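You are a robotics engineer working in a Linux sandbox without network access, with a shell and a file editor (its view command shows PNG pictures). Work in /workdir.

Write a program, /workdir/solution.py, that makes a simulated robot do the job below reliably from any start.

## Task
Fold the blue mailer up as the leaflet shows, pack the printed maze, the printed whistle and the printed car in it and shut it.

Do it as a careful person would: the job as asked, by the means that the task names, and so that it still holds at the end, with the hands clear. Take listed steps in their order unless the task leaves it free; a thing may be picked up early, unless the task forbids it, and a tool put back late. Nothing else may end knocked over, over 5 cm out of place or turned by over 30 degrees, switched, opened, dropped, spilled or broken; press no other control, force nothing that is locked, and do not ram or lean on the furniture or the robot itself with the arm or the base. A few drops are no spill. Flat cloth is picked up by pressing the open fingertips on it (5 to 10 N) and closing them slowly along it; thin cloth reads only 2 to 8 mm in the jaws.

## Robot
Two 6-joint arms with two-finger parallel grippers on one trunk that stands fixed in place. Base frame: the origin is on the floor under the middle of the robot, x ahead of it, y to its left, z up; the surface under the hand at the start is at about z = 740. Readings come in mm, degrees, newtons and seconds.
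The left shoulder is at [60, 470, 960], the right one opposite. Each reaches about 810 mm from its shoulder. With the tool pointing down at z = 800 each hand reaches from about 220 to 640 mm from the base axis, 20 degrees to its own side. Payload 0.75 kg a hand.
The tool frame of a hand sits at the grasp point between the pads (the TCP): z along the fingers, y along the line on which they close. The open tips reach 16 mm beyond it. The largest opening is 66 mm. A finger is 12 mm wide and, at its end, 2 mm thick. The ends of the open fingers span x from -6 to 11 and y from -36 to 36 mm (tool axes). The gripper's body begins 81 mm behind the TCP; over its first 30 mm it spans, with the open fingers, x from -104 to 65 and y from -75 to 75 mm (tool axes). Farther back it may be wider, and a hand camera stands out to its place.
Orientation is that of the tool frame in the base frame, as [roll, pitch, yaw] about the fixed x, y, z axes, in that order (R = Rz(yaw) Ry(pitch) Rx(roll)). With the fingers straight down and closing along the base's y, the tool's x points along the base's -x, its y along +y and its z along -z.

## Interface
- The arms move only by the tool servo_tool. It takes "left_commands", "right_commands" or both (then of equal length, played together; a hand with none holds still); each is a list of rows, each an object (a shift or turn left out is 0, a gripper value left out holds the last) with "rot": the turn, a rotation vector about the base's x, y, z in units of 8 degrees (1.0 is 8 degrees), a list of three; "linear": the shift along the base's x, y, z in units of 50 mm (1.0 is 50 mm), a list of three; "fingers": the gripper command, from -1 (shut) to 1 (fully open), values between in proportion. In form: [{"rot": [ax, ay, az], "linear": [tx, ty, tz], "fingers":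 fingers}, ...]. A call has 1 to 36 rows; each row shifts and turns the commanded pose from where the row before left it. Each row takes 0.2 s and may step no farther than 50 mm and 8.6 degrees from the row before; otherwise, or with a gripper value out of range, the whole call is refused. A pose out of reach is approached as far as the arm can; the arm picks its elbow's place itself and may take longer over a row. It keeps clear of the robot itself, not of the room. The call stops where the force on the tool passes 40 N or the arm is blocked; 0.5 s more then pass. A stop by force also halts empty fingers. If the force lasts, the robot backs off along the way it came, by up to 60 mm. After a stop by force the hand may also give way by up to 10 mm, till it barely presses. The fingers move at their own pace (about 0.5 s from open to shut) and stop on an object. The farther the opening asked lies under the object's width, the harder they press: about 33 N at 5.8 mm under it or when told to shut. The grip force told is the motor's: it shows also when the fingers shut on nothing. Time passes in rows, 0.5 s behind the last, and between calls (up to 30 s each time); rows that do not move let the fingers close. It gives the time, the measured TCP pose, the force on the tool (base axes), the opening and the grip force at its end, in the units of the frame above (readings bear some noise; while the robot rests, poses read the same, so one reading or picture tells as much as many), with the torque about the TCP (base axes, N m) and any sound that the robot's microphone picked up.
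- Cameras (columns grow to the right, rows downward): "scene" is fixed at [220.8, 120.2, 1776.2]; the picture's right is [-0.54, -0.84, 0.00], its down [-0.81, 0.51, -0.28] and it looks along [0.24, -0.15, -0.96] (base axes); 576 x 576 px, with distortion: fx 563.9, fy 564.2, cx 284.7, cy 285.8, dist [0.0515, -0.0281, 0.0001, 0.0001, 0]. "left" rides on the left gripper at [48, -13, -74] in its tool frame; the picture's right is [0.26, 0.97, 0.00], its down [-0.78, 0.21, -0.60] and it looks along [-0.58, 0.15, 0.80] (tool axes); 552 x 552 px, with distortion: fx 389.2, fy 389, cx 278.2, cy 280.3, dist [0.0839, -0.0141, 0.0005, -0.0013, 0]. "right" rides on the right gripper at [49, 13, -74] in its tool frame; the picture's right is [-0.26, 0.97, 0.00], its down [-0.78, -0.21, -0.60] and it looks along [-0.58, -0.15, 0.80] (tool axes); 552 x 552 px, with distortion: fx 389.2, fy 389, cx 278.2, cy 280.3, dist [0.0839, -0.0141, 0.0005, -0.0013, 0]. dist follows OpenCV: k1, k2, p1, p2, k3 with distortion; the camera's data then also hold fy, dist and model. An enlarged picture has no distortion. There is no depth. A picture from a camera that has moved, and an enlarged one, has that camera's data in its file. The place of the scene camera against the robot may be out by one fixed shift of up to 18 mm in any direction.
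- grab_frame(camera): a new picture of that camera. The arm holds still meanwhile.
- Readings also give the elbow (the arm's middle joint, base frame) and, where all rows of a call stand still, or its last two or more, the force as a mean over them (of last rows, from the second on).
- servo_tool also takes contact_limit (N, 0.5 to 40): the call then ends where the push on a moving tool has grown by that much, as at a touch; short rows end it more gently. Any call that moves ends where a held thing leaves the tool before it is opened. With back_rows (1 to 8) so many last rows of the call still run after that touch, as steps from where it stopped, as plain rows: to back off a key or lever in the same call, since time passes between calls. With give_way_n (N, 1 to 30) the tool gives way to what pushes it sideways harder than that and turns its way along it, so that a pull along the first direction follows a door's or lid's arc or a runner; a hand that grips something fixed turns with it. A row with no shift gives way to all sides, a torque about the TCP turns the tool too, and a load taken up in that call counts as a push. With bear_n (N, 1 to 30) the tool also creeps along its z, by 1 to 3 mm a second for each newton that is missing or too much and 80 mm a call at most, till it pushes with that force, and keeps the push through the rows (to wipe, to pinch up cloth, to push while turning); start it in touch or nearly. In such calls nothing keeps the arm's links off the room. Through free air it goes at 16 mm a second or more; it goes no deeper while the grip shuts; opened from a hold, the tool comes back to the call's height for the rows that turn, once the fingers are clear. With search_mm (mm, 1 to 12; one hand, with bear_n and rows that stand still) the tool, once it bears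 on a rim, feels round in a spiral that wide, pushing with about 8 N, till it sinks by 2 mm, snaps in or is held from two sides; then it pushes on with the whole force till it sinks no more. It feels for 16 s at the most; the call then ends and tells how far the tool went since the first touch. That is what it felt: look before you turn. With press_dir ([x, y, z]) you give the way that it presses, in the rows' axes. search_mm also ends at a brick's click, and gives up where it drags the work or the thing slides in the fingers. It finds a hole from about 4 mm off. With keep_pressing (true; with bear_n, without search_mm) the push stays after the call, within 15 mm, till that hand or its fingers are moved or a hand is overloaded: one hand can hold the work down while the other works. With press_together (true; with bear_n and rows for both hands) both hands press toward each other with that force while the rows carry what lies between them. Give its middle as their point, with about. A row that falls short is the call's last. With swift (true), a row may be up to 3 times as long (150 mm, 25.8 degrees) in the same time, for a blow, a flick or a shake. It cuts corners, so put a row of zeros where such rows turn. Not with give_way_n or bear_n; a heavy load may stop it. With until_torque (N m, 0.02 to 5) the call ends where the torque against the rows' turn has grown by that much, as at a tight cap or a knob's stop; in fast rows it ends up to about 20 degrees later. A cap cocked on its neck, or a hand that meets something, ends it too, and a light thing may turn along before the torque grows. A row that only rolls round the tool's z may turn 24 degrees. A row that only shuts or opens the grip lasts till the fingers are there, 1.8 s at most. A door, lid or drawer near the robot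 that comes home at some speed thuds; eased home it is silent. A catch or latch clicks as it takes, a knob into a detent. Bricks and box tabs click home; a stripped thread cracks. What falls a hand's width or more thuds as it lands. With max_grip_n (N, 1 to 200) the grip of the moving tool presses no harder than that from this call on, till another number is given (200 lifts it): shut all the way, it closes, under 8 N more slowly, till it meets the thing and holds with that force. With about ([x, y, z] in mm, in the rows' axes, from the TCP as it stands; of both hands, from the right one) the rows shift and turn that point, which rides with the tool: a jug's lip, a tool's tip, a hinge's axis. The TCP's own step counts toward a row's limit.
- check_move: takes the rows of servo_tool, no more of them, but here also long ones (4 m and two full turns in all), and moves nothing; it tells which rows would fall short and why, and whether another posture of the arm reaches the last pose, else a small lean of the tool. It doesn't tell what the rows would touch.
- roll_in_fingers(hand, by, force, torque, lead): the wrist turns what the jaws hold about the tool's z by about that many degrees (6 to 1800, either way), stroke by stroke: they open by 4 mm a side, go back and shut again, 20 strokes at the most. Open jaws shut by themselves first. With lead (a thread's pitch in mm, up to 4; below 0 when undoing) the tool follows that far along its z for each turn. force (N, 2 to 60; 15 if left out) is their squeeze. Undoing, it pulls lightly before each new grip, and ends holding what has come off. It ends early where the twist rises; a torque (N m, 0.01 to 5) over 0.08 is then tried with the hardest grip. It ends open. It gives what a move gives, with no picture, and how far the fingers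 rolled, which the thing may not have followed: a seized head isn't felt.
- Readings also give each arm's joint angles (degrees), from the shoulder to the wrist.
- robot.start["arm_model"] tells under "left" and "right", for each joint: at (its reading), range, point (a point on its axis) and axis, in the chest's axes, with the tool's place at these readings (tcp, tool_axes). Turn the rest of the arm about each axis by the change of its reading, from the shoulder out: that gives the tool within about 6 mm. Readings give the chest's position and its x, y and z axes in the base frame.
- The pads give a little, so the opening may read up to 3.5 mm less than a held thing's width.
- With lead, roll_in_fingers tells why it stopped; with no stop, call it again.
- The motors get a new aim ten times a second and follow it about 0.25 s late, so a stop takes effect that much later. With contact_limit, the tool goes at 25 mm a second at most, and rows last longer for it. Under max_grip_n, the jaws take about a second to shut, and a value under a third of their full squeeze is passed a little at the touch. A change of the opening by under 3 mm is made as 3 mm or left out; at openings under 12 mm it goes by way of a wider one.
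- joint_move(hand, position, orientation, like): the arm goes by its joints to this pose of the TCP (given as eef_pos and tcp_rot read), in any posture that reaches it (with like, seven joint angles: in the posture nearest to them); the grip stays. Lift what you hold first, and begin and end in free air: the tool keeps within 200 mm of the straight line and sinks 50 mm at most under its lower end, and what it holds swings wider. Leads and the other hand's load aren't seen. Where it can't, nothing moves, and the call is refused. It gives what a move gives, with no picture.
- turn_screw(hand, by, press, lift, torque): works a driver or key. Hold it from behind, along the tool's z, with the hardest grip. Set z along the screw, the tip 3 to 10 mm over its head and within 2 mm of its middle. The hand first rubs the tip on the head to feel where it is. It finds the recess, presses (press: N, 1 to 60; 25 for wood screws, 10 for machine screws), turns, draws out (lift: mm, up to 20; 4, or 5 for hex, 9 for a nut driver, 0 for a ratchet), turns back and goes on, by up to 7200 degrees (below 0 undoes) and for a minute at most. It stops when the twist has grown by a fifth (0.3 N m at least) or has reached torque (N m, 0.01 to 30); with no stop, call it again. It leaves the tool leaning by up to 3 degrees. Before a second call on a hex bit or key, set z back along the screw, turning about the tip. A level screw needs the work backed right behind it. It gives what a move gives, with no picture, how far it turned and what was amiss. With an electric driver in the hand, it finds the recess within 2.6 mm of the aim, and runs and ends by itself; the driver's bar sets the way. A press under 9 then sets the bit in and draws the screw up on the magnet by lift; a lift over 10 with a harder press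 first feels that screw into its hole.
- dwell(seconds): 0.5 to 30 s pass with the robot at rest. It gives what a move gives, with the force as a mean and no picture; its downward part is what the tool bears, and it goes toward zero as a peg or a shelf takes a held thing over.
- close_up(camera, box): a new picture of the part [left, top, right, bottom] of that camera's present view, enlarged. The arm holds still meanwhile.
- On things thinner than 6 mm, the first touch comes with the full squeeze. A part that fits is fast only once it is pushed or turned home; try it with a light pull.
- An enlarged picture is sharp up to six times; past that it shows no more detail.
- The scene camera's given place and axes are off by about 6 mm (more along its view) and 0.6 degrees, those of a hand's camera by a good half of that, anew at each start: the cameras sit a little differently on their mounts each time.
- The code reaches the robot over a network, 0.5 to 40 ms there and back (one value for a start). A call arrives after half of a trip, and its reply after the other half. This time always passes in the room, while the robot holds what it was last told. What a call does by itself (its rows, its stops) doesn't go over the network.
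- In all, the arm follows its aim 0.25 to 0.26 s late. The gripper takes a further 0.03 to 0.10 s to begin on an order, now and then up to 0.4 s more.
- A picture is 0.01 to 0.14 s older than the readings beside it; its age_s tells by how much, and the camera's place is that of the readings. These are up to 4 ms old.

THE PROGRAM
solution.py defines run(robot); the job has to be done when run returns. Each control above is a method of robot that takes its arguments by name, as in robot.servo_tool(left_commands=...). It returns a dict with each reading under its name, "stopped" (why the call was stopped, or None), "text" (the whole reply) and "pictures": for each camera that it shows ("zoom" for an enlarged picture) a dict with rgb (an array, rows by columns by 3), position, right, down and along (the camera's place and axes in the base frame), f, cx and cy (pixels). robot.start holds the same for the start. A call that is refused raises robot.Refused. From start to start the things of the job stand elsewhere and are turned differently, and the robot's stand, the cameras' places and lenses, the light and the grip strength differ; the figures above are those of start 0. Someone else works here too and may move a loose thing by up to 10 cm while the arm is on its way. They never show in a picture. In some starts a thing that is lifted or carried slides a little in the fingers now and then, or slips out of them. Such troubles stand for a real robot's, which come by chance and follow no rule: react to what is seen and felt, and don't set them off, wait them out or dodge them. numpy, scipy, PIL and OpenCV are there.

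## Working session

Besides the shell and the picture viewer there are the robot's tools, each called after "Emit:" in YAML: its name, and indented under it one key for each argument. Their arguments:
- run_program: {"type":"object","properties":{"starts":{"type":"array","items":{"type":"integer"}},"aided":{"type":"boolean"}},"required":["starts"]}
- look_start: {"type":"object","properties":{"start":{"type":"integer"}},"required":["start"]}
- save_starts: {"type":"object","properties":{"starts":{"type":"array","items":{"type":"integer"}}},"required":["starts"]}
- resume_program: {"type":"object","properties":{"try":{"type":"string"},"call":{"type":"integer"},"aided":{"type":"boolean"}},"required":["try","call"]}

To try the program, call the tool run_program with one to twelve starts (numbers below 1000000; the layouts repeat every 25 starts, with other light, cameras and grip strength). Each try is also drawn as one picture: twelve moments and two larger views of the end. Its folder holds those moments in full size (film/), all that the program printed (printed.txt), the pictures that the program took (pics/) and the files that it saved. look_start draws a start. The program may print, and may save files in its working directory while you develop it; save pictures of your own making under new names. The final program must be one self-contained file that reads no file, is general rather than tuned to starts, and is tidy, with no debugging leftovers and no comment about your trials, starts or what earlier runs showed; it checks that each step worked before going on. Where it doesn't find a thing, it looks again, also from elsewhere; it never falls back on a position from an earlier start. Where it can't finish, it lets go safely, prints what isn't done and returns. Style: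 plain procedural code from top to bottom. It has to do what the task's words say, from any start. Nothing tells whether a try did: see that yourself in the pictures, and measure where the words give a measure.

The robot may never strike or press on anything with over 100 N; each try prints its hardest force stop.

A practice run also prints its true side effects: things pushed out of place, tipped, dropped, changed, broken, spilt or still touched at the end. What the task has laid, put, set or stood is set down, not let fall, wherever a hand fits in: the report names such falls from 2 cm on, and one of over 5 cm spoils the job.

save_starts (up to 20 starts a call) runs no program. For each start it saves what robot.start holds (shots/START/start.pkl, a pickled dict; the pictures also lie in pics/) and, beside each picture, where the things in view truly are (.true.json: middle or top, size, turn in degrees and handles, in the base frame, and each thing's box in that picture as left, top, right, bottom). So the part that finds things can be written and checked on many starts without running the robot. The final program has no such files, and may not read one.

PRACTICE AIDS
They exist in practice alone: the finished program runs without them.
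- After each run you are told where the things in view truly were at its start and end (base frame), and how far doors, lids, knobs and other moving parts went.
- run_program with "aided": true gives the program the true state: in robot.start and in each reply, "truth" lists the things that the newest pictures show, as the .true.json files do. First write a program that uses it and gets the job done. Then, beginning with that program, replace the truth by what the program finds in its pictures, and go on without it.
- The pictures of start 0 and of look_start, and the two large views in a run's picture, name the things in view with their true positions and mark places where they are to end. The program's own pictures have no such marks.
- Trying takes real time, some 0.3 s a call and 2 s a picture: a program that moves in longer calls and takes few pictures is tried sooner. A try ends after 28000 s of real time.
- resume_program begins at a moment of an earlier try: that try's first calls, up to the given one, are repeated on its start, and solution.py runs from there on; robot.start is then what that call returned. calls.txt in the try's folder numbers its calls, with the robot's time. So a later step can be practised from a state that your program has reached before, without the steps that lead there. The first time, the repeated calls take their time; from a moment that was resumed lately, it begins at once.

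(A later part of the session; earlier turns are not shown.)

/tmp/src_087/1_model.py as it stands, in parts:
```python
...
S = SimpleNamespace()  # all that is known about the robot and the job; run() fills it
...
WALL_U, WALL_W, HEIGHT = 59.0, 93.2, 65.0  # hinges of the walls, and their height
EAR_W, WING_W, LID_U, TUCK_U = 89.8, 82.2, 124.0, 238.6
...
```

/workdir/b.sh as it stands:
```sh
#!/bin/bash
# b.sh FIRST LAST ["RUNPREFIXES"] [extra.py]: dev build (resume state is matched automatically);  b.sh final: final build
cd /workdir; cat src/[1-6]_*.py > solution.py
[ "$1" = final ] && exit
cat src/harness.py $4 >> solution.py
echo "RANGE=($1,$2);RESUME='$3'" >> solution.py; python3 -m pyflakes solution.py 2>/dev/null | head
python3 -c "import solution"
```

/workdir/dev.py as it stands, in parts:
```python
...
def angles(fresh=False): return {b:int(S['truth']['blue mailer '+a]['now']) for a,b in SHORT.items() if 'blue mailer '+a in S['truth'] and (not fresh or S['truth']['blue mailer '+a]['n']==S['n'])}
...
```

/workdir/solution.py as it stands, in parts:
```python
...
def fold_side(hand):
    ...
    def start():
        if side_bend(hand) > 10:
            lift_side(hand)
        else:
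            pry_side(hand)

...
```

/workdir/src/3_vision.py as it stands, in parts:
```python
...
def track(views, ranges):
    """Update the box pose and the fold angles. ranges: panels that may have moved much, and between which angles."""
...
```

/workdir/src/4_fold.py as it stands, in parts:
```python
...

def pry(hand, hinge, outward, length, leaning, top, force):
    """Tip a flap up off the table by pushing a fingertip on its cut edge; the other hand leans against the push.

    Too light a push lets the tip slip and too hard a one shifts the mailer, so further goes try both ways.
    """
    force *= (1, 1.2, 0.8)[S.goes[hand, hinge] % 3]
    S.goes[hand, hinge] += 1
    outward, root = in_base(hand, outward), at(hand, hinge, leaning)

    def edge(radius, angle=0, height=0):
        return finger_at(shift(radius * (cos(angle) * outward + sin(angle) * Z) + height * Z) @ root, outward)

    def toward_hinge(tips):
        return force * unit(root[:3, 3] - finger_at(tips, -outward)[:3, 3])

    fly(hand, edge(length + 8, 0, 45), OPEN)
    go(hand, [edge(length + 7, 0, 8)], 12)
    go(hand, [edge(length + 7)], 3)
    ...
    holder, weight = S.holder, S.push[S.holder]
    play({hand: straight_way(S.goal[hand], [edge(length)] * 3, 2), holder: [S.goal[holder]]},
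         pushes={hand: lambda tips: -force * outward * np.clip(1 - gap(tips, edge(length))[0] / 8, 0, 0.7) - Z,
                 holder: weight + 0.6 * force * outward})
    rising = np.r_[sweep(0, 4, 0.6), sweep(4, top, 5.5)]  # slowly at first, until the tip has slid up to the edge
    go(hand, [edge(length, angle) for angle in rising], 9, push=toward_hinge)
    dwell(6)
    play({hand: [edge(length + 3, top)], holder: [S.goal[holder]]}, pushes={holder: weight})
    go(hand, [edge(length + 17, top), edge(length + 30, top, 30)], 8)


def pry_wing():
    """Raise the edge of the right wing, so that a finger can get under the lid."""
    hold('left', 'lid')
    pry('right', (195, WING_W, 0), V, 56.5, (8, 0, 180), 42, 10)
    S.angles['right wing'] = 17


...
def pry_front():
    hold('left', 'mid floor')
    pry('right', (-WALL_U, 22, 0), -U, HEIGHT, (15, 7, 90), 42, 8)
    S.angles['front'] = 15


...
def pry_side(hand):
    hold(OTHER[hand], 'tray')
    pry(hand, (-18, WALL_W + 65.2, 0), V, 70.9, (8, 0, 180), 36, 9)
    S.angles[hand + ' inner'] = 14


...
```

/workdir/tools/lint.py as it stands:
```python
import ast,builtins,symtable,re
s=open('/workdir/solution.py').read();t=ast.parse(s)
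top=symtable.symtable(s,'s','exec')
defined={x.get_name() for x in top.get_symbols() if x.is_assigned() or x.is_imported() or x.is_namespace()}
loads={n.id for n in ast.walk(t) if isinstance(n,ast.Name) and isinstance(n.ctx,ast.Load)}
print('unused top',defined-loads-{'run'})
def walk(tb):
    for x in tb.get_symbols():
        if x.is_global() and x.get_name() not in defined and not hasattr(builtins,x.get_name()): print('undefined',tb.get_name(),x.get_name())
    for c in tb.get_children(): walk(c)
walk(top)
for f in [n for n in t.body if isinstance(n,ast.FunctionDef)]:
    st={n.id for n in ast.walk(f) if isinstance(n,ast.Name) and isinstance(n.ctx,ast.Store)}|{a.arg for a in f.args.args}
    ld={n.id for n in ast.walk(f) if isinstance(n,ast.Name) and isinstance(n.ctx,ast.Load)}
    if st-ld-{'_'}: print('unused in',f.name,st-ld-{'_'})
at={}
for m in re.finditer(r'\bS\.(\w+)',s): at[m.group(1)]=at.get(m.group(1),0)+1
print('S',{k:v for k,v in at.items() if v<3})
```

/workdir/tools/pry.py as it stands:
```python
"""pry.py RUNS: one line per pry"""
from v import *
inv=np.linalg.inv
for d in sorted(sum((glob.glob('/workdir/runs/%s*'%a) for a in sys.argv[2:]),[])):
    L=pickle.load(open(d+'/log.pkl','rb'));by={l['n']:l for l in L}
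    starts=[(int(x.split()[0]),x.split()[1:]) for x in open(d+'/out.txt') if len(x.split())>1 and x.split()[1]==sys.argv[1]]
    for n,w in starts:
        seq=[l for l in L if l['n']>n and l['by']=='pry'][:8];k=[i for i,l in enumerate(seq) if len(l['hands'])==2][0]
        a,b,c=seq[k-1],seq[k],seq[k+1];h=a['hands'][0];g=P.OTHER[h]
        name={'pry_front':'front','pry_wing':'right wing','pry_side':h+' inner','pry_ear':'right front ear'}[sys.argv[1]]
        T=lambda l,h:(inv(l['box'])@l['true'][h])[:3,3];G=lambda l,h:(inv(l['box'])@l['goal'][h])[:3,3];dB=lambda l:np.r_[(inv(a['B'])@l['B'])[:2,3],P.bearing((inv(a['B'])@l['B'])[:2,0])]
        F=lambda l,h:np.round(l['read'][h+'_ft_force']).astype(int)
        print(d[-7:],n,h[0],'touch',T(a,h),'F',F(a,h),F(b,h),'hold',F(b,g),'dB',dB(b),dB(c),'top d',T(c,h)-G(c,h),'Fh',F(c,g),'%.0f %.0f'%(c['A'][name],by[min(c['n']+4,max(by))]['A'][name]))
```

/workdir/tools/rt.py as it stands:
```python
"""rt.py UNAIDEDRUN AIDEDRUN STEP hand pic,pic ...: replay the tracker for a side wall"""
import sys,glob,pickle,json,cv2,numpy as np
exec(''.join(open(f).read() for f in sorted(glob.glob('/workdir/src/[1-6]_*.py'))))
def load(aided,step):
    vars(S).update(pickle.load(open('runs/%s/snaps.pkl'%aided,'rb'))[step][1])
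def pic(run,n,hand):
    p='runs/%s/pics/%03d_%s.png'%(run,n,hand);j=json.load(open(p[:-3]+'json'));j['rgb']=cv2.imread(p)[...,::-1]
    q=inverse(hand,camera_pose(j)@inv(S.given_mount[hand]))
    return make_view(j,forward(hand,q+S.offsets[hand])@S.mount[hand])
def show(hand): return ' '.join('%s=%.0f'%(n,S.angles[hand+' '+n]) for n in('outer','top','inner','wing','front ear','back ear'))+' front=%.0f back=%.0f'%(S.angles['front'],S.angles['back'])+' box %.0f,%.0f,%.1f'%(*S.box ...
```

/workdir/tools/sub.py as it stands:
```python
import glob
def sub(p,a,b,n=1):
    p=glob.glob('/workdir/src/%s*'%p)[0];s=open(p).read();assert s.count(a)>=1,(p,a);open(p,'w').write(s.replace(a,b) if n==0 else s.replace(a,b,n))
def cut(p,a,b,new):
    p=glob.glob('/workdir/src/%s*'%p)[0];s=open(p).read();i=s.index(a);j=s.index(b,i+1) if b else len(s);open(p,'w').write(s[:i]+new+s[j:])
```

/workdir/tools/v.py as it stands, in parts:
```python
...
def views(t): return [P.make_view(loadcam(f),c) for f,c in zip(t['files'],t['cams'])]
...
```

```bash
cd /workdir; python3 tools/ev.py 100 | grep -v "slip\|close:" | cut -c1-230; python3 tools/pry.py pry_side 100 | cut -c1-200; python3 tools/pry.py pry_side 095 | cut -c1-200 | head -6; python3 - <<'E'
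import glob,collections
# goes per pry over all unaided runs (6 s dwells between the long ones)
for p in ('093','099'):
  out=[]
  for d in sorted(glob.glob('runs/%s_*'%p)):
    L=[l.split() for l in open(d+'/calls.txt') if l[0].isdigit()]
    D=[round(float(a[1])-float(q[1])) for q,a in zip(L,L[1:]) if a[3]=='dwell']
    s=''.join('p' if x in(6,7) else '.' for x in D);out.append('/'.join(str(len(g)) for g in s.split('.') if g))
  print(p,out)
E
```

```text
100_start24122 == step 9 call 436 t 1045 real 702 ['misfit 0.39'] | drag x4, straighten back x1, straighten front x1, latch_side left x1
100_start28326 == step 9 call 467 t 1098 real 725 ['misfit 0.45'] | drag x4, pry_front x2, recover x1, straighten back x1, straighten front x1, latch_side left x1
     259 STOP  stopped in row 3 (left hand): the force on the tool passed its limit pry
     SETBACK 259 pry_front stopped in row 3 (left hand): the force on the tool passed its limit at 40 N (the readin
rt24122 375 l touch [-20.1 204.3   4.9] F [-4  5 13] [-11  25  12] hold [ 2 -7 29] dB [-0.  -0.1 -0. ] [ 0.1 -0.3 -0.2] top d [-3.9 -4.8  0.6] Fh [ 1 -8 31] 28 11
rt28326 402 l touch [-19.3 205.2   5.6] F [-1  3 18] [-13  28  13] hold [ 0 -7 29] dB [-0.  -0.1 -0.1] [ 0.3 -0.7 -0.2] top d [-4.5 -5.9 -1.3] Fh [-1 -8 31] 22 8
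rt12561 364 l touch [-22.7 201.3   4.2] F [-2  2 15] [-13  26  13] hold [ 3 -5 34] dB [ 0.1  0.1 -0.1] [ 0.2 -0.5 -0.2] top d [-3.7 -3.1 -0. ] Fh [ 2 -5 34] 29 15
rt12561 448 r touch [ -19.2 -204.6    5.9] F [-1 -2 19] [ -7 -19   7] hold [-1  9 29] dB [-0.  0.  0.] [ 0.   0.1 -0. ] top d [-1.4  3.4  0.9] Fh [-1  7 29] 32 15
start26 354 l touch [-20.6 203.2   6.8] F [-3  3 20] [-9 23 12] hold [-1 -8 27] dB [ 0.1 -0.1 -0.1] [ 0.3 -0.4 -0.2] top d [-4.3 -4.   1.6] Fh [ 0 -8 30] 33 16
start26 455 r touch [ -20.4 -204.1    4.9] F [ 1  0 16] [-10 -19  10] hold [-4 13 28] dB [-0.  0.  0.] [0.1 0.1 0. ] top d [-1.9  3.   1.1] Fh [-4 12 30] 31 17
start35 367 l touch [-21.4 206.3   6.5] F [ 0  1 17] [-4 14 10] hold [ 1 -8 28] dB [ 0. -0.  0.] [ 0.1  0.  -0. ] top d [-6.4 -2.7 -0.2] Fh [ 0 -9 30] 26 8
start35 452 r touch [ -20.  -203.2    6.7] F [-3 -2 25] [ -9 -20   8] hold [ 2  2 31] dB [-0.  0.  0.] [0.1 0.5 0.1] top d [-3.   7.6  0.6] Fh [ 1  3 29] 26 10
093 ['1/1/1/1', '1/1/1/1', '1/1/1/1', '1/1/1', '1/4/1/1', '1/1/1/1', '1/1/1/2', '1/2/1/1', '1/1/1/2', '1/1/1/1', '1/1/1/1', '1/1/1/1']
099 ['1/1/1/1', '1/1/1/1', '1/1/1/1', '1/1/1/1', '1/1/1/1', '1/1/1/1', '1/1/1/1', '1/2/1/2', '1/1/1/1', '1/1/1/1', '1/1/1/1', '1/2/5/1']
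```

```bash
cd /workdir; python3 - <<'E'
exec(open('tools/rt.py').read())
run='099_start28326'
N=sorted(int(f.split('/')[-1].split('_')[0]) for f in glob.glob('runs/%s/pics/*_left.png'%run))
L=[l.split() for l in open('runs/%s/calls.txt'%run) if l[0].isdigit()]
G=[int(l[0]) for l in L if l[3]=='grab_frame']
A=sorted((int(f.split('/')[-1].split('_')[0]),f) for f in glob.glob('runs/%s/pics/*.png'%run));A=A[len(A)-len(G):]
sel=[(g,a[0]) for g,a in zip(G,A) if 394<g<466 and 'left' in a[1]];print(sel)
sn=pickle.load(open('runs/100_start28326/snaps.pkl','rb'));vars(S).update(sn['c402'][1])
for k in range(0,len(sel)-1,2):
    V=[pic(run,n,'left') for g,n in sel[k:k+2]];S.angles['left inner']=14
    if sel[k][0]>458: S.angles['left outer']=50
    ok=track(V,{'left outer':(0,70),'left inner':(-5,110)});print(sel[k][0],ok,show('left'))
E
```

```text
[(398, 447), (400, 449), (411, 460), (413, 462), (424, 474), (426, 476), (437, 487), (439, 489), (450, 501), (452, 503), (462, 513), (465, 517)]
398 True outer=1 top=1 inner=9 wing=0 front ear=91 back ear=92 front=88 back=88 box 395,-103,0.8Traceback (most recent call last):
  File "<stdin>", line 10, in <module>
  File "<string>", line 8, in pic
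  File "<string>", line 268, in inverse
TypeError: can't multiply sequence by non-int of type 'numpy.float64'
```

```bash
cd /workdir; python3 - <<'E'
exec(open('tools/rt.py').read())
run='099_start28326'
sn=pickle.load(open('runs/100_start28326/snaps.pkl','rb'));vars(S).update(sn['c402'][1])
for pr in ((447,449),(460,462),(474,476),(487,489),(501,503)):
    W=[pic(run,n,'left') for n in pr];S.angles['left inner']=14
    ok=track(W,{'left outer':(0,70),'left inner':(-5,110)});print(pr,ok,'%.1f %.1f %.1f'%tuple(S.angles['left '+n] for n in('outer','top','inner')))
E
grep -A4 " pry_side left" runs/100_start28326/out.txt runs/095_start35/out.txt | cut -c1-200; python3 - <<'E'
import sys;sys.path.insert(0,'/workdir/tools')
from v import *
R=[]
for d in sorted(sum((glob.glob('/workdir/runs/%s*'%a) for a in ('086','087','094','095','100')),[])):
    for t in pickle.load(open(d+'/views.pkl','rb')):
        for h in ('left','right'):
            if h+' inner' in t['ranges'] and t['A'][h+' outer']<20:
                f=lambda A:sum(A[h+' '+n] for n in('outer','top','inner'))
                R.append((h,round(f(t['A'])),round(f(t['after'][1]))))
for h in ('left','right'): print(h,sorted((a,b) for g,a,b in R if g==h))
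E
```

```text
(447, 449) True 0.7 1.0 8.7
(460, 462) True 0.9 0.8 7.3
(474, 476) True 0.8 0.6 8.1
(487, 489) True 0.3 0.6 9.0
(501, 503) True 1.2 0.8 13.3
runs/100_start28326/out.txt:402 pry_side left
runs/100_start28326/out.txt-   415 see 0.89 396,-104,0.9 e2,-4,0.2 topL=1(4) innerL=10(8)
runs/100_start28326/out.txt-415 lift_side left
runs/100_start28326/out.txt-    close 420 lift_side l.rail/innerL=2
runs/100_start28326/out.txt-   428 see 0.94 394,-104,0.8 e1,-4,0.2 outerL=53(51)
--
runs/095_start35/out.txt:367 pry_side left
runs/095_start35/out.txt-   380 see 0.93 400,-105,1.0 e-3,2,-0.1 innerL=9 earFR=96(91)
runs/095_start35/out.txt-380 lift_side left
runs/095_start35/out.txt-    close 385 lift_side l.rail/innerL=1
runs/095_start35/out.txt-   393 see 0.91 399,-106,1.2 e-4,0,0.1 outerL=53(50) topL=1(4) earFR=96(91)
left [(11, 10), (11, 11), (11, 12), (12, 11), (12, 12), (12, 12), (12, 12), (12, 12), (12, 12), (12, 13), (12, 13), (12, 13), (12, 14), (13, 13), (13, 14), (13, 14), (13, 15), (14, 13), (14, 14), (14, 15), (15, 14), (15, 14), (15, 15), (15, 16), (16, 15), (16, 15), (16, 16), (17, 16), (17, 16), (17, 16), (17, 16), (17, 17), (17, 18), (18, 16), (18, 17), (18, 17), (18, 17), (18, 17), (18, 17), (20, 19)]
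right [(11, 11), (11, 12), (11, 12), (11, 13), (12, 9), (12, 12), (12, 12), (12, 12), (12, 13), (12, 13), (12, 13), (12, 14), (13, 13), (13, 13), (13, 13), (13, 13), (14, 12), (14, 14), (14, 15), (15, 13), (15, 15), (15, 15), (15, 16), (15, 16), (16, 14), (16, 15), (16, 16), (16, 16), (16, 16), (16, 17), (16, 17), (16, 18), (17, 16), (17, 17), (17, 17), (17, 17), (17, 19), (18, 17), (18, 17)]
```

```bash
cd /workdir; python3 - <<'E'
import sys;sys.path.insert(0,'/workdir/tools')
from v import *
import collections
R=collections.defaultdict(list)
for d in sorted(sum((glob.glob('/workdir/runs/%s*'%a) for a in ('086','087','094','095','100')),[])):
    for t in pickle.load(open(d+'/views.pkl','rb')):
        A,B=t['A'],t['after'][1];r=t['ranges']
        if not r: continue
        k=list(r)
        if k==['back','right wing']: R['wing pry >14' if A['back']<20 else 'back lift >=28'].append(B['right wing'] if A['back']<20 else B['back'])
        elif k==['front'] and r['front'][0]==0: R['front pry >8' if A['front']<30 else 'front lift >=28'].append(B['front'])
        elif len(k)==3: R[k[0]+' stand >=84'].append(B[k[0]])
        elif len(k)==2 and 'ear' in k[1]: R['ear >=72'].append(B[k[1]])
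        elif len(k)==1 and k[0] in('front','back'): R[k[0]+' straight >=84'].append(B[k[0]])
        elif k==['right wing'] and r[k[0]][0]==-25: R['flat wing <4'].append(B[k[0]])
        elif len(k)==1 and 'wing' in k[0]: R['wing >=88'].append(B[k[0]])
        elif k==['tuck']: R['tuck >=52'].append(B['tuck'])
        elif len(k)==1 and 'outer' in k[0]: R['outer >=80'].append(B[k[0]])
        elif len(k)==2 and 'outer' in k[0] and A[k[0]]>20: R['outer lift >=30'].append(B[k[0]])
for k,v in R.items(): v=np.sort(v);print(k,len(v),v[:6].round(1),'med %.0f'%np.median(v),v[-3:].round())
E
```

```text
wing pry >14 41 [21.4 21.8 22.1 24.2 24.2 24.9] med 27 [29. 30. 30.]
back lift >=28 40 [43.4 43.5 43.6 43.7 43.7 43.7] med 44 [45. 45. 46.]
back stand >=84 40 [85.2 85.6 85.8 85.8 85.8 86. ] med 87 [88. 88. 89.]
front pry >8 47 [-1.7 -0.6 -0.1  0.2  0.7  2.2] med 18 [21. 21. 22.]
front lift >=28 40 [43.7 44.5 44.8 45.  45.3 45.4] med 47 [48. 48. 48.]
front stand >=84 40 [87.7 87.8 87.9 88.1 88.1 88.1] med 89 [89. 89. 90.]
ear >=72 160 [86.3 86.7 87.5 87.8 88.1 88.3] med 91 [94. 95. 95.]
back straight >=84 40 [87.3 87.3 87.4 87.4 87.5 87.5] med 88 [89. 89. 90.]
front straight >=84 40 [88.4 88.6 88.6 88.7 89.  89. ] med 89 [90. 90. 90.]
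outer lift >=30 78 [48.8 48.9 49.1 49.1 49.2 49.4] med 51 [55. 55. 56.]
outer >=80 134 [87.6 87.7 87.7 87.8 87.8 87.9] med 89 [89. 89. 90.]
flat wing <4 38 [-11.8  -7.5  -7.3  -6.9  -6.7  -6.7] med -3 [-3. -3. -2.]
tuck >=52 38 [61.6 61.9 62.  62.1 62.2 62.2] med 63 [65. 65. 66.]
wing >=88 76 [91.6 91.7 92.1 92.4 92.6 92.9] med 96 [99. 99. 99.]
```

```bash
cd /workdir; python3 - <<'E'
import sys;sys.path.insert(0,'/workdir/tools')
from sub import *
sub('4',"def pry(hand, hinge, outward, length, leaning, top, force):","def pry(hand, name, hinge, outward, length, leaning, top, force):")
sub('4',"so further goes try both ways.\n    \"\"\"\n    force *= (1, 1.2, 0.8)[S.goes[hand, hinge] % 3]\n    S.goes[hand, hinge] += 1\n",
 "so further goes try both ways.\n    A flap that has come up, but not far enough, is taken higher.\n    \"\"\"\n    force *= (1, 1.2, 0.8)[S.goes[name, 'pry'] % 3]\n    top += 7 * (S.angles[name] > 4)\n    S.goes[name, 'pry'] += 1\n")
sub('4',"edge(length + 30, top, 30)], 8)\n","edge(length + 30, top, 30)], 8)\n    S.angles[name] = 0.6 * top - 8\n")
sub('4',"    pry('right', (195, WING_W, 0), V, 56.5, (8, 0, 180), 42, 10)\n    S.angles['right wing'] = 17\n","    pry('right', 'right wing', (195, WING_W, 0), V, 56.5, (8, 0, 180), 42, 10)\n")
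sub('4',"    pry('right', (-WALL_U, 22, 0), -U, HEIGHT, (15, 7, 90), 42, 8)\n    S.angles['front'] = 15\n","    pry('right', 'front', (-WALL_U, 22, 0), -U, HEIGHT, (15, 7, 90), 42, 8)\n")
sub('4',"    pry(hand, (-18, WALL_W + 65.2, 0), V, 70.9, (8, 0, 180), 36, 9)\n    S.angles[hand + ' inner'] = 14\n","    pry(hand, hand + ' inner', (-18, WALL_W + 65.2, 0), V, 70.9, (8, 0, 180), 36, 9)\n")
E
cat > exp/x4.py <<'E'
_pry=pry
def pry(hand,name,hinge,outward,length,leaning,top,force):
    _pry(hand,name,hinge,outward,length,leaning,top-5*(S.goes[name,'pry']==0),force)
E
./b.sh 8 10 "100" exp/x4.py; grep "== step" runs/100_start28326/out.txt | tail -2
```

```text
== step 8 call 386 t 919 real 589
== step 9 call 467 t 1098 real 725
```

Emit:
resume_program:
  try: "100_start28326"
  call: 402
  aided: true

```text
start 28326: the program ran to its end; ended at 1309 s after 165 calls; force stops 1, the hardest at 40 N; side effects: order box is still touched; picture: runs/101_start28326/film.png
truly, at the start (base frame, mm): blue mailer middle [338.0, -37.0, 741.0], turned -126.0 degrees; printed maze middle [400.0, 268.0, 748.0], turned 179.0 degrees; blue mailer inside top [342.0, -39.0, 743.0], turned -126.0 degrees; printed whistle middle [596.0, 57.0, 748.0], turned -87.0 degrees; printed car middle [578.0, 177.0, 749.0], turned -169.0 degrees; blue mailer back wall middle [413.0, -90.0, 741.0], turned to -0.0 degrees (shut 90.0, open 0.0); blue mailer right back ear middle [344.0, -184.0, 741.0], turned to 0.0 degrees (shut 90.0, open 0.0); blue mailer lid middle [486.0, -142.0, 741.0], turned to -0.0 degrees (shut 90.0, open 0.0); blue mailer right lid wing middle [425.0, -229.0, 741.0], turned to 0.0 degrees (shut 90.0, open 0.0); blue mailer right outer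 wall middle [265.0, -139.0, 741.0], turned to -0.0 degrees (shut 90.0, open 0.0); blue mailer right wall top middle [244.0, -168.0, 741.0], turned to 0.0 degrees (shut 90.0, open 0.0); blue mailer left back ear middle [479.0, 6.0, 741.0], turned to 0.0 degrees (shut 90.0, open 0.0); blue mailer tuck flap middle [556.0, -192.0, 741.0], turned to -0.0 degrees (shut 90.0, open 0.0); blue mailer left lid wing middle [548.0, -56.0, 741.0], turned to 0.0 degrees (shut 90.0, open 0.0); blue mailer right inner wall middle [224.0, -197.0, 741.0], turned to 0.0 degrees (shut 90.0, open 0.0); blue mailer front wall middle [264.0, 16.0, 741.0], turned to 0.0 degrees (shut 90.0, open 0.0)
truly, at the end (base frame, mm): blue mailer middle [393.0, -102.0, 741.0], turned -89.0 degrees; printed maze middle [371.0, 351.0, 748.0], turned -155.0 degrees; blue mailer inside top [397.0, -102.0, 743.0], turned -89.0 degrees; printed whistle middle [524.0, 354.0, 748.0], turned -173.0 degrees; printed car middle [450.0, 357.0, 749.0], turned -155.0 degrees; blue mailer front wall middle [333.0, -102.0, 774.0], turned to 89.4 degrees (shut 90.0, open 0.0); blue mailer left front ear middle [359.0, -12.0, 773.0], turned to 89.5 degrees (shut 90.0, open 0.0); blue mailer left inner wall middle [392.0, -15.0, 775.0], turned to 89.4 degrees (shut 90.0, open 0.0); blue mailer left outer wall middle [392.0, -8.0, 774.0], turned to 89.6 degrees (shut 90.0, open 0.0); blue mailer left wall top middle [392.0, -12.0, 807.0], turned to 90.0 degrees (shut 90.0, open 0.0); blue mailer back wall middle [452.0, -101.0, 774.0], turned to 89.4 degrees (shut 90.0, open 0.0); blue mailer right front ear middle [361.0, -192.0, 773.0], turned to 89.5 degrees (shut 90.0, open 0.0); blue mailer right inner wall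 middle [394.0, -188.0, 774.0], turned to 86.9 degrees (shut 90.0, open 0.0); blue mailer right outer wall middle [394.0, -195.0, 774.0], turned to 89.6 degrees (shut 90.0, open 0.0); blue mailer right wall top middle [394.0, -192.0, 806.0], turned to 92.5 degrees (shut 90.0, open 0.0); blue mailer lid middle [454.0, -101.0, 864.0], turned to -1.2 degrees (shut 90.0, open 0.0)
truly, parts that move: blue mailer back wall turns from 90 (shut) to 0 (open) degrees: -0 at the start, -0.1 to 139.7 on the way, 89.4 at the end; blue mailer right back ear turns from 90 (shut) to 0 (open) degrees: 0 at the start, -24.1 to 154.6 on the way, 89.5 at the end; blue mailer lid turns from 90 (shut) to 0 (open) degrees: -0 at the start, -2.6 to 7.7 on the way, -1.2 at the end; blue mailer right lid wing turns from 90 (shut) to 0 (open) degrees: 0 at the start, -20.6 to 50.9 on the way, -3 at the end; blue mailer right outer wall turns from 90 (shut) to 0 (open) degrees: -0 at the start, -0.1 to 90.4 on the way, 89.6 at the end; blue mailer right wall top turns from 90 (shut) to 0 (open) degrees: 0 at the start, -0.2 to 99.4 on the way, 92.5 at the end; blue mailer left back ear turns from 90 (shut) to 0 (open) degrees: 0 at the start, -24.1 to 153.7 on the way, 89.5 at the end; blue mailer tuck flap turns from 90 (shut) to 0 (open) degrees: -0 at the start, -0 to 0.2 on the way, 0.1 at the end
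ok
```

```bash
cd /workdir; grep -v "close \|heard\|slip" runs/101_start28326/out.txt | cut -c1-150 | grep -v "see [0-9. ,e-]*$"
```

```text
resumed 100_start28326 c402 mismatch 0.2
== step 8 call 402 t 952 real 421
402 pry_side left
   415 see 0.90 396,-104,0.9 e3,-4,0.2 topL=1(4) innerL=11(9) earFR=92(89)
415 lift_side left
   428 see 0.91 393,-104,0.8 e0,-4,0.1 outerL=55(51) topL=1(4) innerL=4(10)
428 roll_side left
    435 STOP stopped in row 3 (left hand): the held thing left the tool; the commanded pose is now the measured one ['wrapped', 'roll_side']
   456 see 0.84 394,-104,0.8 e1,-3,0.1 outerL=89 topL=82 innerL=98 earFL=92(90) earFR=93(89)
456 latch_side left
   467 see 0.85 394,-104,0.8 e1,-3,0.0 topL=82(90) innerL=98(89) earFR=94(89)
== step 9 call 467 t 1098 real 525
467 flatten_wing right
   481 see 0.91 394,-105,0.7 e2,-4,0.1 topL=82(90) innerL=98(89)
   490 see 0.88 393,-106,0.8 e1,-4,0.1 lid=-1 topL=82(90) innerL=98(89) wingR=-3
490 pry_side right
   503 see 0.91 394,-105,0.8 e1,-3,-0.1 topL=82(90) innerL=98(89) innerR=8
503 pry_side right
   516 see 0.93 394,-105,0.8 e1,-3,-0.1 outerL=85(90) topL=81(90) innerL=98(89) outerR=0 innerR=12
516 lift_side right
   528 see 0.92 395,-104,0.9 e2,-3,-0.1 outerL=86(90) topL=81(90) innerL=98(89) outerR=50
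528 roll_side right
    535 STOP stopped in row 3 (right hand): the held thing left the tool; the commanded pose is now the measured one ['wrapped', 'roll_side']
   556 see 0.82 394,-104,0.7 e1,-2,0.1 topL=80(90) innerL=98(89) outerR=89 topR=82 innerR=98 earBR=91(90)
556 latch_side right
   567 see 0.82 394,-104,0.8 e1,-2,0.2 topL=80(90) innerL=98(89) topR=82(92) innerR=98(87)
== step 10 call 567 t 1309 real 666
```

```bash
cd /workdir; head -2 runs/101_start28326/calls.txt; tail -1 runs/101_start28326/calls.txt; python3 - <<'E'
import pickle
for l in pickle.load(open('runs/101_start28326/log.pkl','rb')):
    if l['by']=='pry' or l['n'] in (415,503,516):
        h='left' if l['n']<450 else 'right';print(l['n'],'%.0f/%.0f/%.0f'%tuple(l['A'][h+' '+n] for n in('outer','top','inner')),end=' | ')
E
cat > exp/x4.py <<'E'
_sb=side_bend
def side_bend(hand): return _sb(hand)+4
E
./b.sh 9 10 "101" exp/x4.py
```

```text
1 1.4 s joint_move
2 3.0 s joint_move
567 1308.8 s grab_frame
404 0/1/0 | 405 0/1/0 | 406 0/1/0 | 407 0/1/0 | 408 0/16/22 | 409 6/16/24 | 410 8/9/15 | 411 0/4/9 | 415 0/4/9 | 492 0/0/-0 | 493 0/0/-0 | 494 0/0/-0 | 495 0/0/-0 | 496 -0/14/18 | 497 -0/12/22 | 498 0/-0/8 | 499 0/-0/8 | 503 0/-0/8 | 505 0/-0/8 | 506 0/-0/8 | 507 0/-0/8 | 508 0/-0/8 | 509 8/14/27 | 510 11/12/28 | 511 12/8/22 | 512 0/-0/12 | 516 0/-0/12 | 
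```

Emit:
resume_program:
  try: "101_start28326"
  call: 503
  aided: true

```text
start 28326: the program ran to its end; ended at 1278 s after 45 calls; force stops 0; side effects: order box is still touched; picture: runs/102_start28326/film.png
truly, at the start (base frame, mm): blue mailer middle [338.0, -37.0, 741.0], turned -126.0 degrees; printed maze middle [400.0, 268.0, 748.0], turned 179.0 degrees; blue mailer inside top [342.0, -39.0, 743.0], turned -126.0 degrees; printed whistle middle [596.0, 57.0, 748.0], turned -87.0 degrees; printed car middle [578.0, 177.0, 749.0], turned -169.0 degrees; blue mailer back wall middle [413.0, -90.0, 741.0], turned to -0.0 degrees (shut 90.0, open 0.0); blue mailer right back ear middle [344.0, -184.0, 741.0], turned to 0.0 degrees (shut 90.0, open 0.0); blue mailer lid middle [486.0, -142.0, 741.0], turned to -0.0 degrees (shut 90.0, open 0.0); blue mailer right lid wing middle [425.0, -229.0, 741.0], turned to 0.0 degrees (shut 90.0, open 0.0); blue mailer right outer wall middle [265.0, -139.0, 741.0], turned to -0.0 degrees (shut 90.0, open 0.0); blue mailer right wall top middle [244.0, -168.0, 741.0], turned to 0.0 degrees (shut 90.0, open 0.0); blue mailer left back ear middle [479.0, 6.0, 741.0], turned to 0.0 degrees (shut 90.0, open 0.0); blue mailer tuck flap middle [556.0, -192.0, 741.0], turned to -0.0 degrees (shut 90.0, open 0.0); blue mailer left lid wing middle [548.0, -56.0, 741.0], turned to 0.0 degrees (shut 90.0, open 0.0); blue mailer right inner wall middle [224.0, -197.0, 741.0], turned to 0.0 degrees (shut 90.0, open 0.0); blue mailer front wall middle [264.0, 16.0, 741.0], turned to 0.0 degrees (shut 90.0, open 0.0)
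truly, at the end (base frame, mm): blue mailer middle [393.0, -101.0, 741.0], turned -89.0 degrees; printed maze middle [371.0, 351.0, 748.0], turned -155.0 degrees; blue mailer inside top [397.0, -101.0, 743.0], turned -89.0 degrees; printed whistle middle [524.0, 354.0, 748.0], turned -173.0 degrees; printed car middle [450.0, 357.0, 749.0], turned -155.0 degrees; blue mailer front wall middle [334.0, -102.0, 774.0], turned to 89.4 degrees (shut 90.0, open 0.0); blue mailer left front ear middle [359.0, -12.0, 773.0], turned to 89.5 degrees (shut 90.0, open 0.0); blue mailer left inner wall middle [392.0, -15.0, 775.0], turned to 89.4 degrees (shut 90.0, open 0.0); blue mailer left outer wall middle [392.0, -8.0, 774.0], turned to 89.6 degrees (shut 90.0, open 0.0); blue mailer left wall top middle [392.0, -11.0, 807.0], turned to 90.0 degrees (shut 90.0, open 0.0); blue mailer left back ear middle [425.0, -11.0, 773.0], turned to 89.5 degrees (shut 90.0, open 0.0); blue mailer back wall middle [452.0, -101.0, 774.0], turned to 89.4 degrees (shut 90.0, open 0.0); blue mailer right front ear middle [361.0, -192.0, 773.0], turned to 89.5 degrees (shut 90.0, open 0.0); blue mailer right inner wall middle [394.0, -188.0, 774.0], turned to 86.9 degrees (shut 90.0, open 0.0); blue mailer right outer wall middle [394.0, -195.0, 774.0], turned to 89.6 degrees (shut 90.0, open 0.0); blue mailer right wall top middle [394.0, -192.0, 806.0], turned to 92.5 degrees (shut 90.0, open 0.0)
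truly, parts that move: blue mailer back wall turns from 90 (shut) to 0 (open) degrees: -0 at the start, -0 to 89.4 on the way, 89.4 at the end; blue mailer right back ear turns from 90 (shut) to 0 (open) degrees: 0 at the start, 0 to 92.3 on the way, 89.5 at the end; blue mailer lid turns from 90 (shut) to 0 (open) degrees: -0 at the start, -2.6 to 1.4 on the way, -1.4 at the end; blue mailer right lid wing turns from 90 (shut) to 0 (open) degrees: 0 at the start, -20.6 to 19.7 on the way, -3 at the end; blue mailer right outer wall turns from 90 (shut) to 0 (open) degrees: -0 at the start, -0.1 to 90.4 on the way, 89.6 at the end; blue mailer right wall top turns from 90 (shut) to 0 (open) degrees: 0 at the start, -0.2 to 99.6 on the way, 92.5 at the end; blue mailer left back ear turns from 90 (shut) to 0 (open) degrees: 0 at the start, 0 to 91.9 on the way, 89.5 at the end; blue mailer tuck flap turns from 90 (shut) to 0 (open) degrees: -0 at the start, -0 to 0.1 on the way, 0.1 at the end
ok
```

```bash
cd /workdir; grep -v "close \|heard\|slip" runs/102_start28326/out.txt | cut -c1-150 | grep -v "see [0-9. ,e-]*$"
```

```text
resumed 101_start28326 c503 mismatch 0.3
== step 9 call 503 t 1171 real 142
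503 lift_side right
   515 see 0.92 395,-104,0.9 e2,-3,-0.1 topL=81(90) innerL=98(89) earFL=93(90) earBL=92(90) outerR=51
515 roll_side right
   537 see 0.82 395,-103,0.8 e2,-2,0.2 back=89 outerL=85(90) topL=81(90) innerL=98(89) outerR=89 topR=82(80) innerR=98 earBR=91(90)
537 latch_side right
   548 see 0.82 395,-104,0.8 e2,-2,0.2 outerL=85(90) topL=81(90) innerL=98(89) topR=82(92) innerR=98(87)
== step 10 call 548 t 1278 real 224
```

```bash
cd /workdir; python3 - <<'E'
import sys;sys.path.insert(0,'/workdir/tools')
from sub import *
sub('6',"        if side_bend(hand) > 10:\n","        if side_bend(hand) > (10 if S.goes[hand + ' inner', 'pry'] < 3 else 7):  # room for a finger under it\n")
E
./b.sh final; python3 tools/lint.py; python3 -m pyflakes solution.py 2>/dev/null; awk 'length>120' solution.py | wc -l; cp solution.py sol_103.py; diff sol_099.py sol_103.py
```

```text
unused top set()
S {}
0
1095c1095
< def pry(hand, hinge, outward, length, leaning, top, force):
---
> def pry(hand, name, hinge, outward, length, leaning, top, force):
1098a1099
>     A flap that has come up, but not far enough, is taken higher.
1100,1101c1101,1103
<     force *= (1, 1.2, 0.8)[S.goes[hand, hinge] % 3]
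<     S.goes[hand, hinge] += 1
---
>     force *= (1, 1.2, 0.8)[S.goes[name, 'pry'] % 3]
>     top += 7 * (S.angles[name] > 4)
>     S.goes[name, 'pry'] += 1
1123a1126
>     S.angles[name] = 0.6 * top - 8
1129,1130c1132
<     pry('right', (195, WING_W, 0), V, 56.5, (8, 0, 180), 42, 10)
<     S.angles['right wing'] = 17
---
>     pry('right', 'right wing', (195, WING_W, 0), V, 56.5, (8, 0, 180), 42, 10)
1183,1184c1185
<     pry('right', (-WALL_U, 22, 0), -U, HEIGHT, (15, 7, 90), 42, 8)
<     S.angles['front'] = 15
---
>     pry('right', 'front', (-WALL_U, 22, 0), -U, HEIGHT, (15, 7, 90), 42, 8)
1281,1282c1282
<     pry(hand, (-18, WALL_W + 65.2, 0), V, 70.9, (8, 0, 180), 36, 9)
<     S.angles[hand + ' inner'] = 14
---
>     pry(hand, hand + ' inner', (-18, WALL_W + 65.2, 0), V, 70.9, (8, 0, 180), 36, 9)
1827c1827
<         if side_bend(hand) > 10:
---
>         if side_bend(hand) > (10 if S.goes[hand + ' inner', 'pry'] < 3 else 7):  # room for a finger under it
```

Emit:
run_program:
  starts: [29377,30428,31479,32530,33581,34632,35683,36734,37785,38836,39887,40938]

```text
start 29377: the program ran to its end; ended at 1507 s after 631 calls; force stops 0; side effects: none; picture: runs/103_start29377/film.png
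truly, at the start (base frame, mm): blue mailer middle [330.0, -95.0, 741.0], turned -97.0 degrees; printed maze middle [400.0, 212.0, 748.0], turned 160.0 degrees; blue mailer inside top [334.0, -95.0, 743.0], turned -97.0 degrees; printed whistle middle [474.0, 158.0, 748.0], turned -100.0 degrees; printed car middle [537.0, 217.0, 749.0], turned -147.0 degrees; blue mailer right outer wall middle [316.0, -220.0, 741.0], turned to -0.0 degrees (shut 90.0, open 0.0); blue mailer back wall middle [421.0, -105.0, 741.0], turned to -0.0 degrees (shut 90.0, open 0.0); blue mailer front wall middle [240.0, -84.0, 741.0], turned to 0.0 degrees (shut 90.0, open 0.0); blue mailer right back ear middle [407.0, -220.0, 741.0], turned to 0.0 degrees (shut 90.0, open 0.0); blue mailer right front ear middle [228.0, -200.0, 741.0], turned to -0.0 degrees (shut 90.0, open 0.0); blue mailer right wall top middle [312.0, -255.0, 741.0], turned to 0.0 degrees (shut 90.0, open 0.0); blue mailer right inner wall middle [308.0, -291.0, 741.0], turned to 0.0 degrees (shut 90.0, open 0.0); blue mailer left outer wall middle [345.0, 31.0, 741.0], turned to -0.0 degrees (shut 90.0, open 0.0); blue mailer left back ear middle [433.0, 11.0, 741.0], turned to 0.0 degrees (shut 90.0, open 0.0); blue mailer lid middle [511.0, -115.0, 741.0], turned to -0.0 degrees (shut 90.0, open 0.0); blue mailer left front ear middle [254.0, 31.0, 741.0], turned to -0.0 degrees (shut 90.0, open 0.0)
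truly, at the end (base frame, mm): blue mailer middle [395.0, -13.0, 741.0], turned -89.0 degrees; printed maze middle [409.0, -12.0, 751.0], turned 179.0 degrees; blue mailer inside top [399.0, -13.0, 743.0], turned -89.0 degrees; printed whistle middle [404.0, 45.0, 751.0], turned 165.0 degrees; printed car middle [410.0, -67.0, 752.0], turned -178.0 degrees; transfer tape middle [285.0, 230.0, 750.0], turned -99.0 degrees; blue mailer right wall top middle [397.0, -103.0, 806.0], turned to 91.4 degrees (shut 90.0, open 0.0); blue mailer right outer wall middle [397.0, -106.0, 774.0], turned to 89.6 degrees (shut 90.0, open 0.0); blue mailer right inner wall middle [397.0, -99.0, 774.0], turned to 88.0 degrees (shut 90.0, open 0.0); blue mailer right lid wing middle [397.0, -93.0, 780.0], turned to 95.3 degrees (shut 90.0, open 0.0); blue mailer left wall top middle [394.0, 77.0, 806.0], turned to 92.2 degrees (shut 90.0, open 0.0); blue mailer left outer wall middle [394.0, 81.0, 774.0], turned to 89.6 degrees (shut 90.0, open 0.0); blue mailer left front ear middle [361.0, 77.0, 773.0], turned to 89.5 degrees (shut 90.0, open 0.0); blue mailer left inner wall middle [394.0, 74.0, 774.0], turned to 87.2 degrees (shut 90.0, open 0.0); blue mailer left lid wing middle [395.0, 66.0, 780.0], turned to 97.1 degrees (shut 90.0, open 0.0); blue mailer lid middle [396.0, -13.0, 804.0], turned to 91.3 degrees (shut 90.0, open 0.0)
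truly, parts that move: blue mailer right outer wall turns from 90 (shut) to 0 (open) degrees: -0 at the start, -0.1 to 90.4 on the way, 89.6 at the end; blue mailer back wall turns from 90 (shut) to 0 (open) degrees: -0 at the start, -0.1 to 140 on the way, 91 at the end; blue mailer front wall turns from 90 (shut) to 0 (open) degrees: 0 at the start, 0 to 148.1 on the way, 89.4 at the end; blue mailer right back ear turns from 90 (shut) to 0 (open) degrees: 0 at the start, -26.2 to 147.7 on the way, 89.5 at the end; blue mailer right front ear turns from 90 (shut) to 0 (open) degrees: -0 at the start, -27.8 to 155.9 on the way, 89.5 at the end; blue mailer right wall top turns from 90 (shut) to 0 (open) degrees: 0 at the start, 0 to 99.5 on the way, 91.4 at the end; blue mailer right inner wall turns from 90 (shut) to 0 (open) degrees: 0 at the start, -0.1 to 109.4 on the way, 88 at the end; blue mailer left outer wall turns from 90 (shut) to 0 (open) degrees: -0 at the start, -0.2 to 90.4 on the way, 89.6 at the end
The mailer is folded, packed and shut.

start 30428: the program ran to its end; ended at 1569 s after 646 calls; force stops 0; side effects: none; picture: runs/103_start30428/film.png
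truly, at the start (base frame, mm): blue mailer middle [325.0, -43.0, 741.0], turned -85.0 degrees; printed maze middle [397.0, 268.0, 748.0], turned -177.0 degrees; blue mailer inside top [329.0, -43.0, 743.0], turned -85.0 degrees; printed whistle middle [603.0, 107.0, 748.0], turned -79.0 degrees; printed car middle [510.0, 215.0, 749.0], turned -163.0 degrees; blue mailer right outer wall middle [336.0, -169.0, 741.0], turned to -0.0 degrees (shut 90.0, open 0.0); blue mailer back wall middle [417.0, -36.0, 741.0], turned to -0.0 degrees (shut 90.0, open 0.0); blue mailer right back ear middle [425.0, -152.0, 741.0], turned to 0.0 degrees (shut 90.0, open 0.0); blue mailer front wall middle [234.0, -51.0, 741.0], turned to 0.0 degrees (shut 90.0, open 0.0); blue mailer right wall top middle [339.0, -205.0, 741.0], turned to 0.0 degrees (shut 90.0, open 0.0); blue mailer right front ear middle [245.0, -167.0, 741.0], turned to -0.0 degrees (shut 90.0, open 0.0); blue mailer right inner wall middle [341.0, -240.0, 741.0], turned to 0.0 degrees (shut 90.0, open 0.0); blue mailer lid middle [506.0, -29.0, 741.0], turned to -0.0 degrees (shut 90.0, open 0.0); blue mailer left outer wall middle [315.0, 82.0, 741.0], turned to -0.0 degrees (shut 90.0, open 0.0); blue mailer right lid wing middle [515.0, -134.0, 741.0], turned to 0.0 degrees (shut 90.0, open 0.0); blue mailer left back ear middle [406.0, 80.0, 741.0], turned to 0.0 degrees (shut 90.0, open 0.0)
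truly, at the end (base frame, mm): blue mailer middle [396.0, -16.0, 741.0], turned -92.0 degrees; printed maze middle [412.0, -11.0, 751.0], turned 178.0 degrees; blue mailer inside top [400.0, -16.0, 743.0], turned -92.0 degrees; printed whistle middle [417.0, 36.0, 751.0], turned -18.0 degrees; printed car middle [414.0, -68.0, 752.0], turned -180.0 degrees; transfer tape middle [285.0, 230.0, 750.0], turned -99.0 degrees; blue mailer right wall top middle [394.0, -106.0, 806.0], turned to 92.6 degrees (shut 90.0, open 0.0); blue mailer right outer wall middle [394.0, -109.0, 774.0], turned to 89.6 degrees (shut 90.0, open 0.0); blue mailer right inner wall middle [394.0, -102.0, 774.0], turned to 86.8 degrees (shut 90.0, open 0.0); blue mailer right lid wing middle [395.0, -94.0, 780.0], turned to 98.5 degrees (shut 90.0, open 0.0); blue mailer left wall top middle [399.0, 74.0, 806.0], turned to 93.8 degrees (shut 90.0, open 0.0); blue mailer left outer wall middle [399.0, 78.0, 774.0], turned to 89.6 degrees (shut 90.0, open 0.0); blue mailer left inner wall middle [399.0, 71.0, 774.0], turned to 85.6 degrees (shut 90.0, open 0.0); blue mailer left lid wing middle [399.0, 63.0, 780.0], turned to 96.9 degrees (shut 90.0, open 0.0); blue mailer left back ear middle [431.0, 73.0, 772.0], turned to 89.5 degrees (shut 90.0, open 0.0); blue mailer lid middle [397.0, -16.0, 804.0], turned to 91.3 degrees (shut 90.0, open 0.0)
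truly, parts that move: blue mailer right outer wall turns from 90 (shut) to 0 (open) degrees: -0 at the start, -0.1 to 90.4 on the way, 89.6 at the end; blue mailer back wall turns from 90 (shut) to 0 (open) degrees: -0 at the start, -0.1 to 139.2 on the way, 91 at the end; blue mailer right back ear turns from 90 (shut) to 0 (open) degrees: 0 at the start, -22.2 to 155.5 on the way, 89.5 at the end; blue mailer front wall turns from 90 (shut) to 0 (open) degrees: 0 at the start, 0 to 149.1 on the way, 89.4 at the end; blue mailer right wall top turns from 90 (shut) to 0 (open) degrees: 0 at the start, 0 to 99.3 on the way, 92.6 at the end; blue mailer right front ear turns from 90 (shut) to 0 (open) degrees: -0 at the start, -31.1 to 151.4 on the way, 89.5 at the end; blue mailer right inner wall turns from 90 (shut) to 0 (open) degrees: 0 at the start, -0.1 to 107.7 on the way, 86.8 at the end; blue mailer lid turns from 90 (shut) to 0 (open) degrees: -0 at the start, -3.9 to 91.3 on the way, 91.3 at the end
The mailer is folded, packed and shut.

start 31479: the program ran to its end; ended at 1592 s after 674 calls; force stops 0; side effects: none; picture: runs/103_start31479/film.png
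truly, at the start (base frame, mm): blue mailer middle [308.0, -42.0, 741.0], turned -128.0 degrees; printed maze middle [358.0, 247.0, 748.0], turned 174.0 degrees; blue mailer inside top [311.0, -44.0, 743.0], turned -128.0 degrees; printed whistle middle [574.0, 185.0, 748.0], turned -88.0 degrees; printed car middle [487.0, 267.0, 749.0], turned 172.0 degrees; blue mailer back wall middle [380.0, -98.0, 741.0], turned to -0.0 degrees (shut 90.0, open 0.0); blue mailer right back ear middle [307.0, -189.0, 741.0], turned to 0.0 degrees (shut 90.0, open 0.0); blue mailer right outer wall middle [230.0, -141.0, 741.0], turned to -0.0 degrees (shut 90.0, open 0.0); blue mailer lid middle [451.0, -154.0, 741.0], turned to -0.0 degrees (shut 90.0, open 0.0); blue mailer left back ear middle [451.0, -6.0, 741.0], turned to 0.0 degrees (shut 90.0, open 0.0); blue mailer front wall middle [237.0, 15.0, 741.0], turned to 0.0 degrees (shut 90.0, open 0.0); blue mailer left outer wall middle [386.0, 57.0, 741.0], turned to -0.0 degrees (shut 90.0, open 0.0); blue mailer right wall top middle [208.0, -169.0, 741.0], turned to 0.0 degrees (shut 90.0, open 0.0); blue mailer right lid wing middle [386.0, -238.0, 741.0], turned to 0.0 degrees (shut 90.0, open 0.0); blue mailer right front ear middle [166.0, -77.0, 741.0], turned to -0.0 degrees (shut 90.0, open 0.0); blue mailer left lid wing middle [517.0, -71.0, 741.0], turned to 0.0 degrees (shut 90.0, open 0.0)
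truly, at the end (base frame, mm): blue mailer middle [392.0, -20.0, 741.0], turned -92.0 degrees; printed maze middle [408.0, -18.0, 751.0], turned 176.0 degrees; blue mailer inside top [396.0, -20.0, 743.0], turned -92.0 degrees; printed whistle middle [414.0, 32.0, 751.0], turned -17.0 degrees; printed car middle [408.0, -74.0, 752.0], turned 179.0 degrees; transfer tape middle [285.0, 330.0, 750.0], turned -99.0 degrees; blue mailer right wall top middle [388.0, -110.0, 806.0], turned to 91.5 degrees (shut 90.0, open 0.0); blue mailer right outer wall middle [388.0, -114.0, 774.0], turned to 89.6 degrees (shut 90.0, open 0.0); blue mailer right inner wall middle [389.0, -106.0, 774.0], turned to 87.9 degrees (shut 90.0, open 0.0); blue mailer right lid wing middle [390.0, -99.0, 780.0], turned to 97.8 degrees (shut 90.0, open 0.0); blue mailer left wall top middle [396.0, 70.0, 807.0], turned to 84.9 degrees (shut 90.0, open 0.0); blue mailer left outer wall middle [396.0, 73.0, 774.0], turned to 89.6 degrees (shut 90.0, open 0.0); blue mailer left front ear middle [363.0, 71.0, 773.0], turned to 89.5 degrees (shut 90.0, open 0.0); blue mailer left inner wall middle [395.0, 66.0, 775.0], turned to 94.4 degrees (shut 90.0, open 0.0); blue mailer left lid wing middle [396.0, 60.0, 780.0], turned to 94.9 degrees (shut 90.0, open 0.0); blue mailer lid middle [393.0, -20.0, 804.0], turned to 91.5 degrees (shut 90.0, open 0.0)
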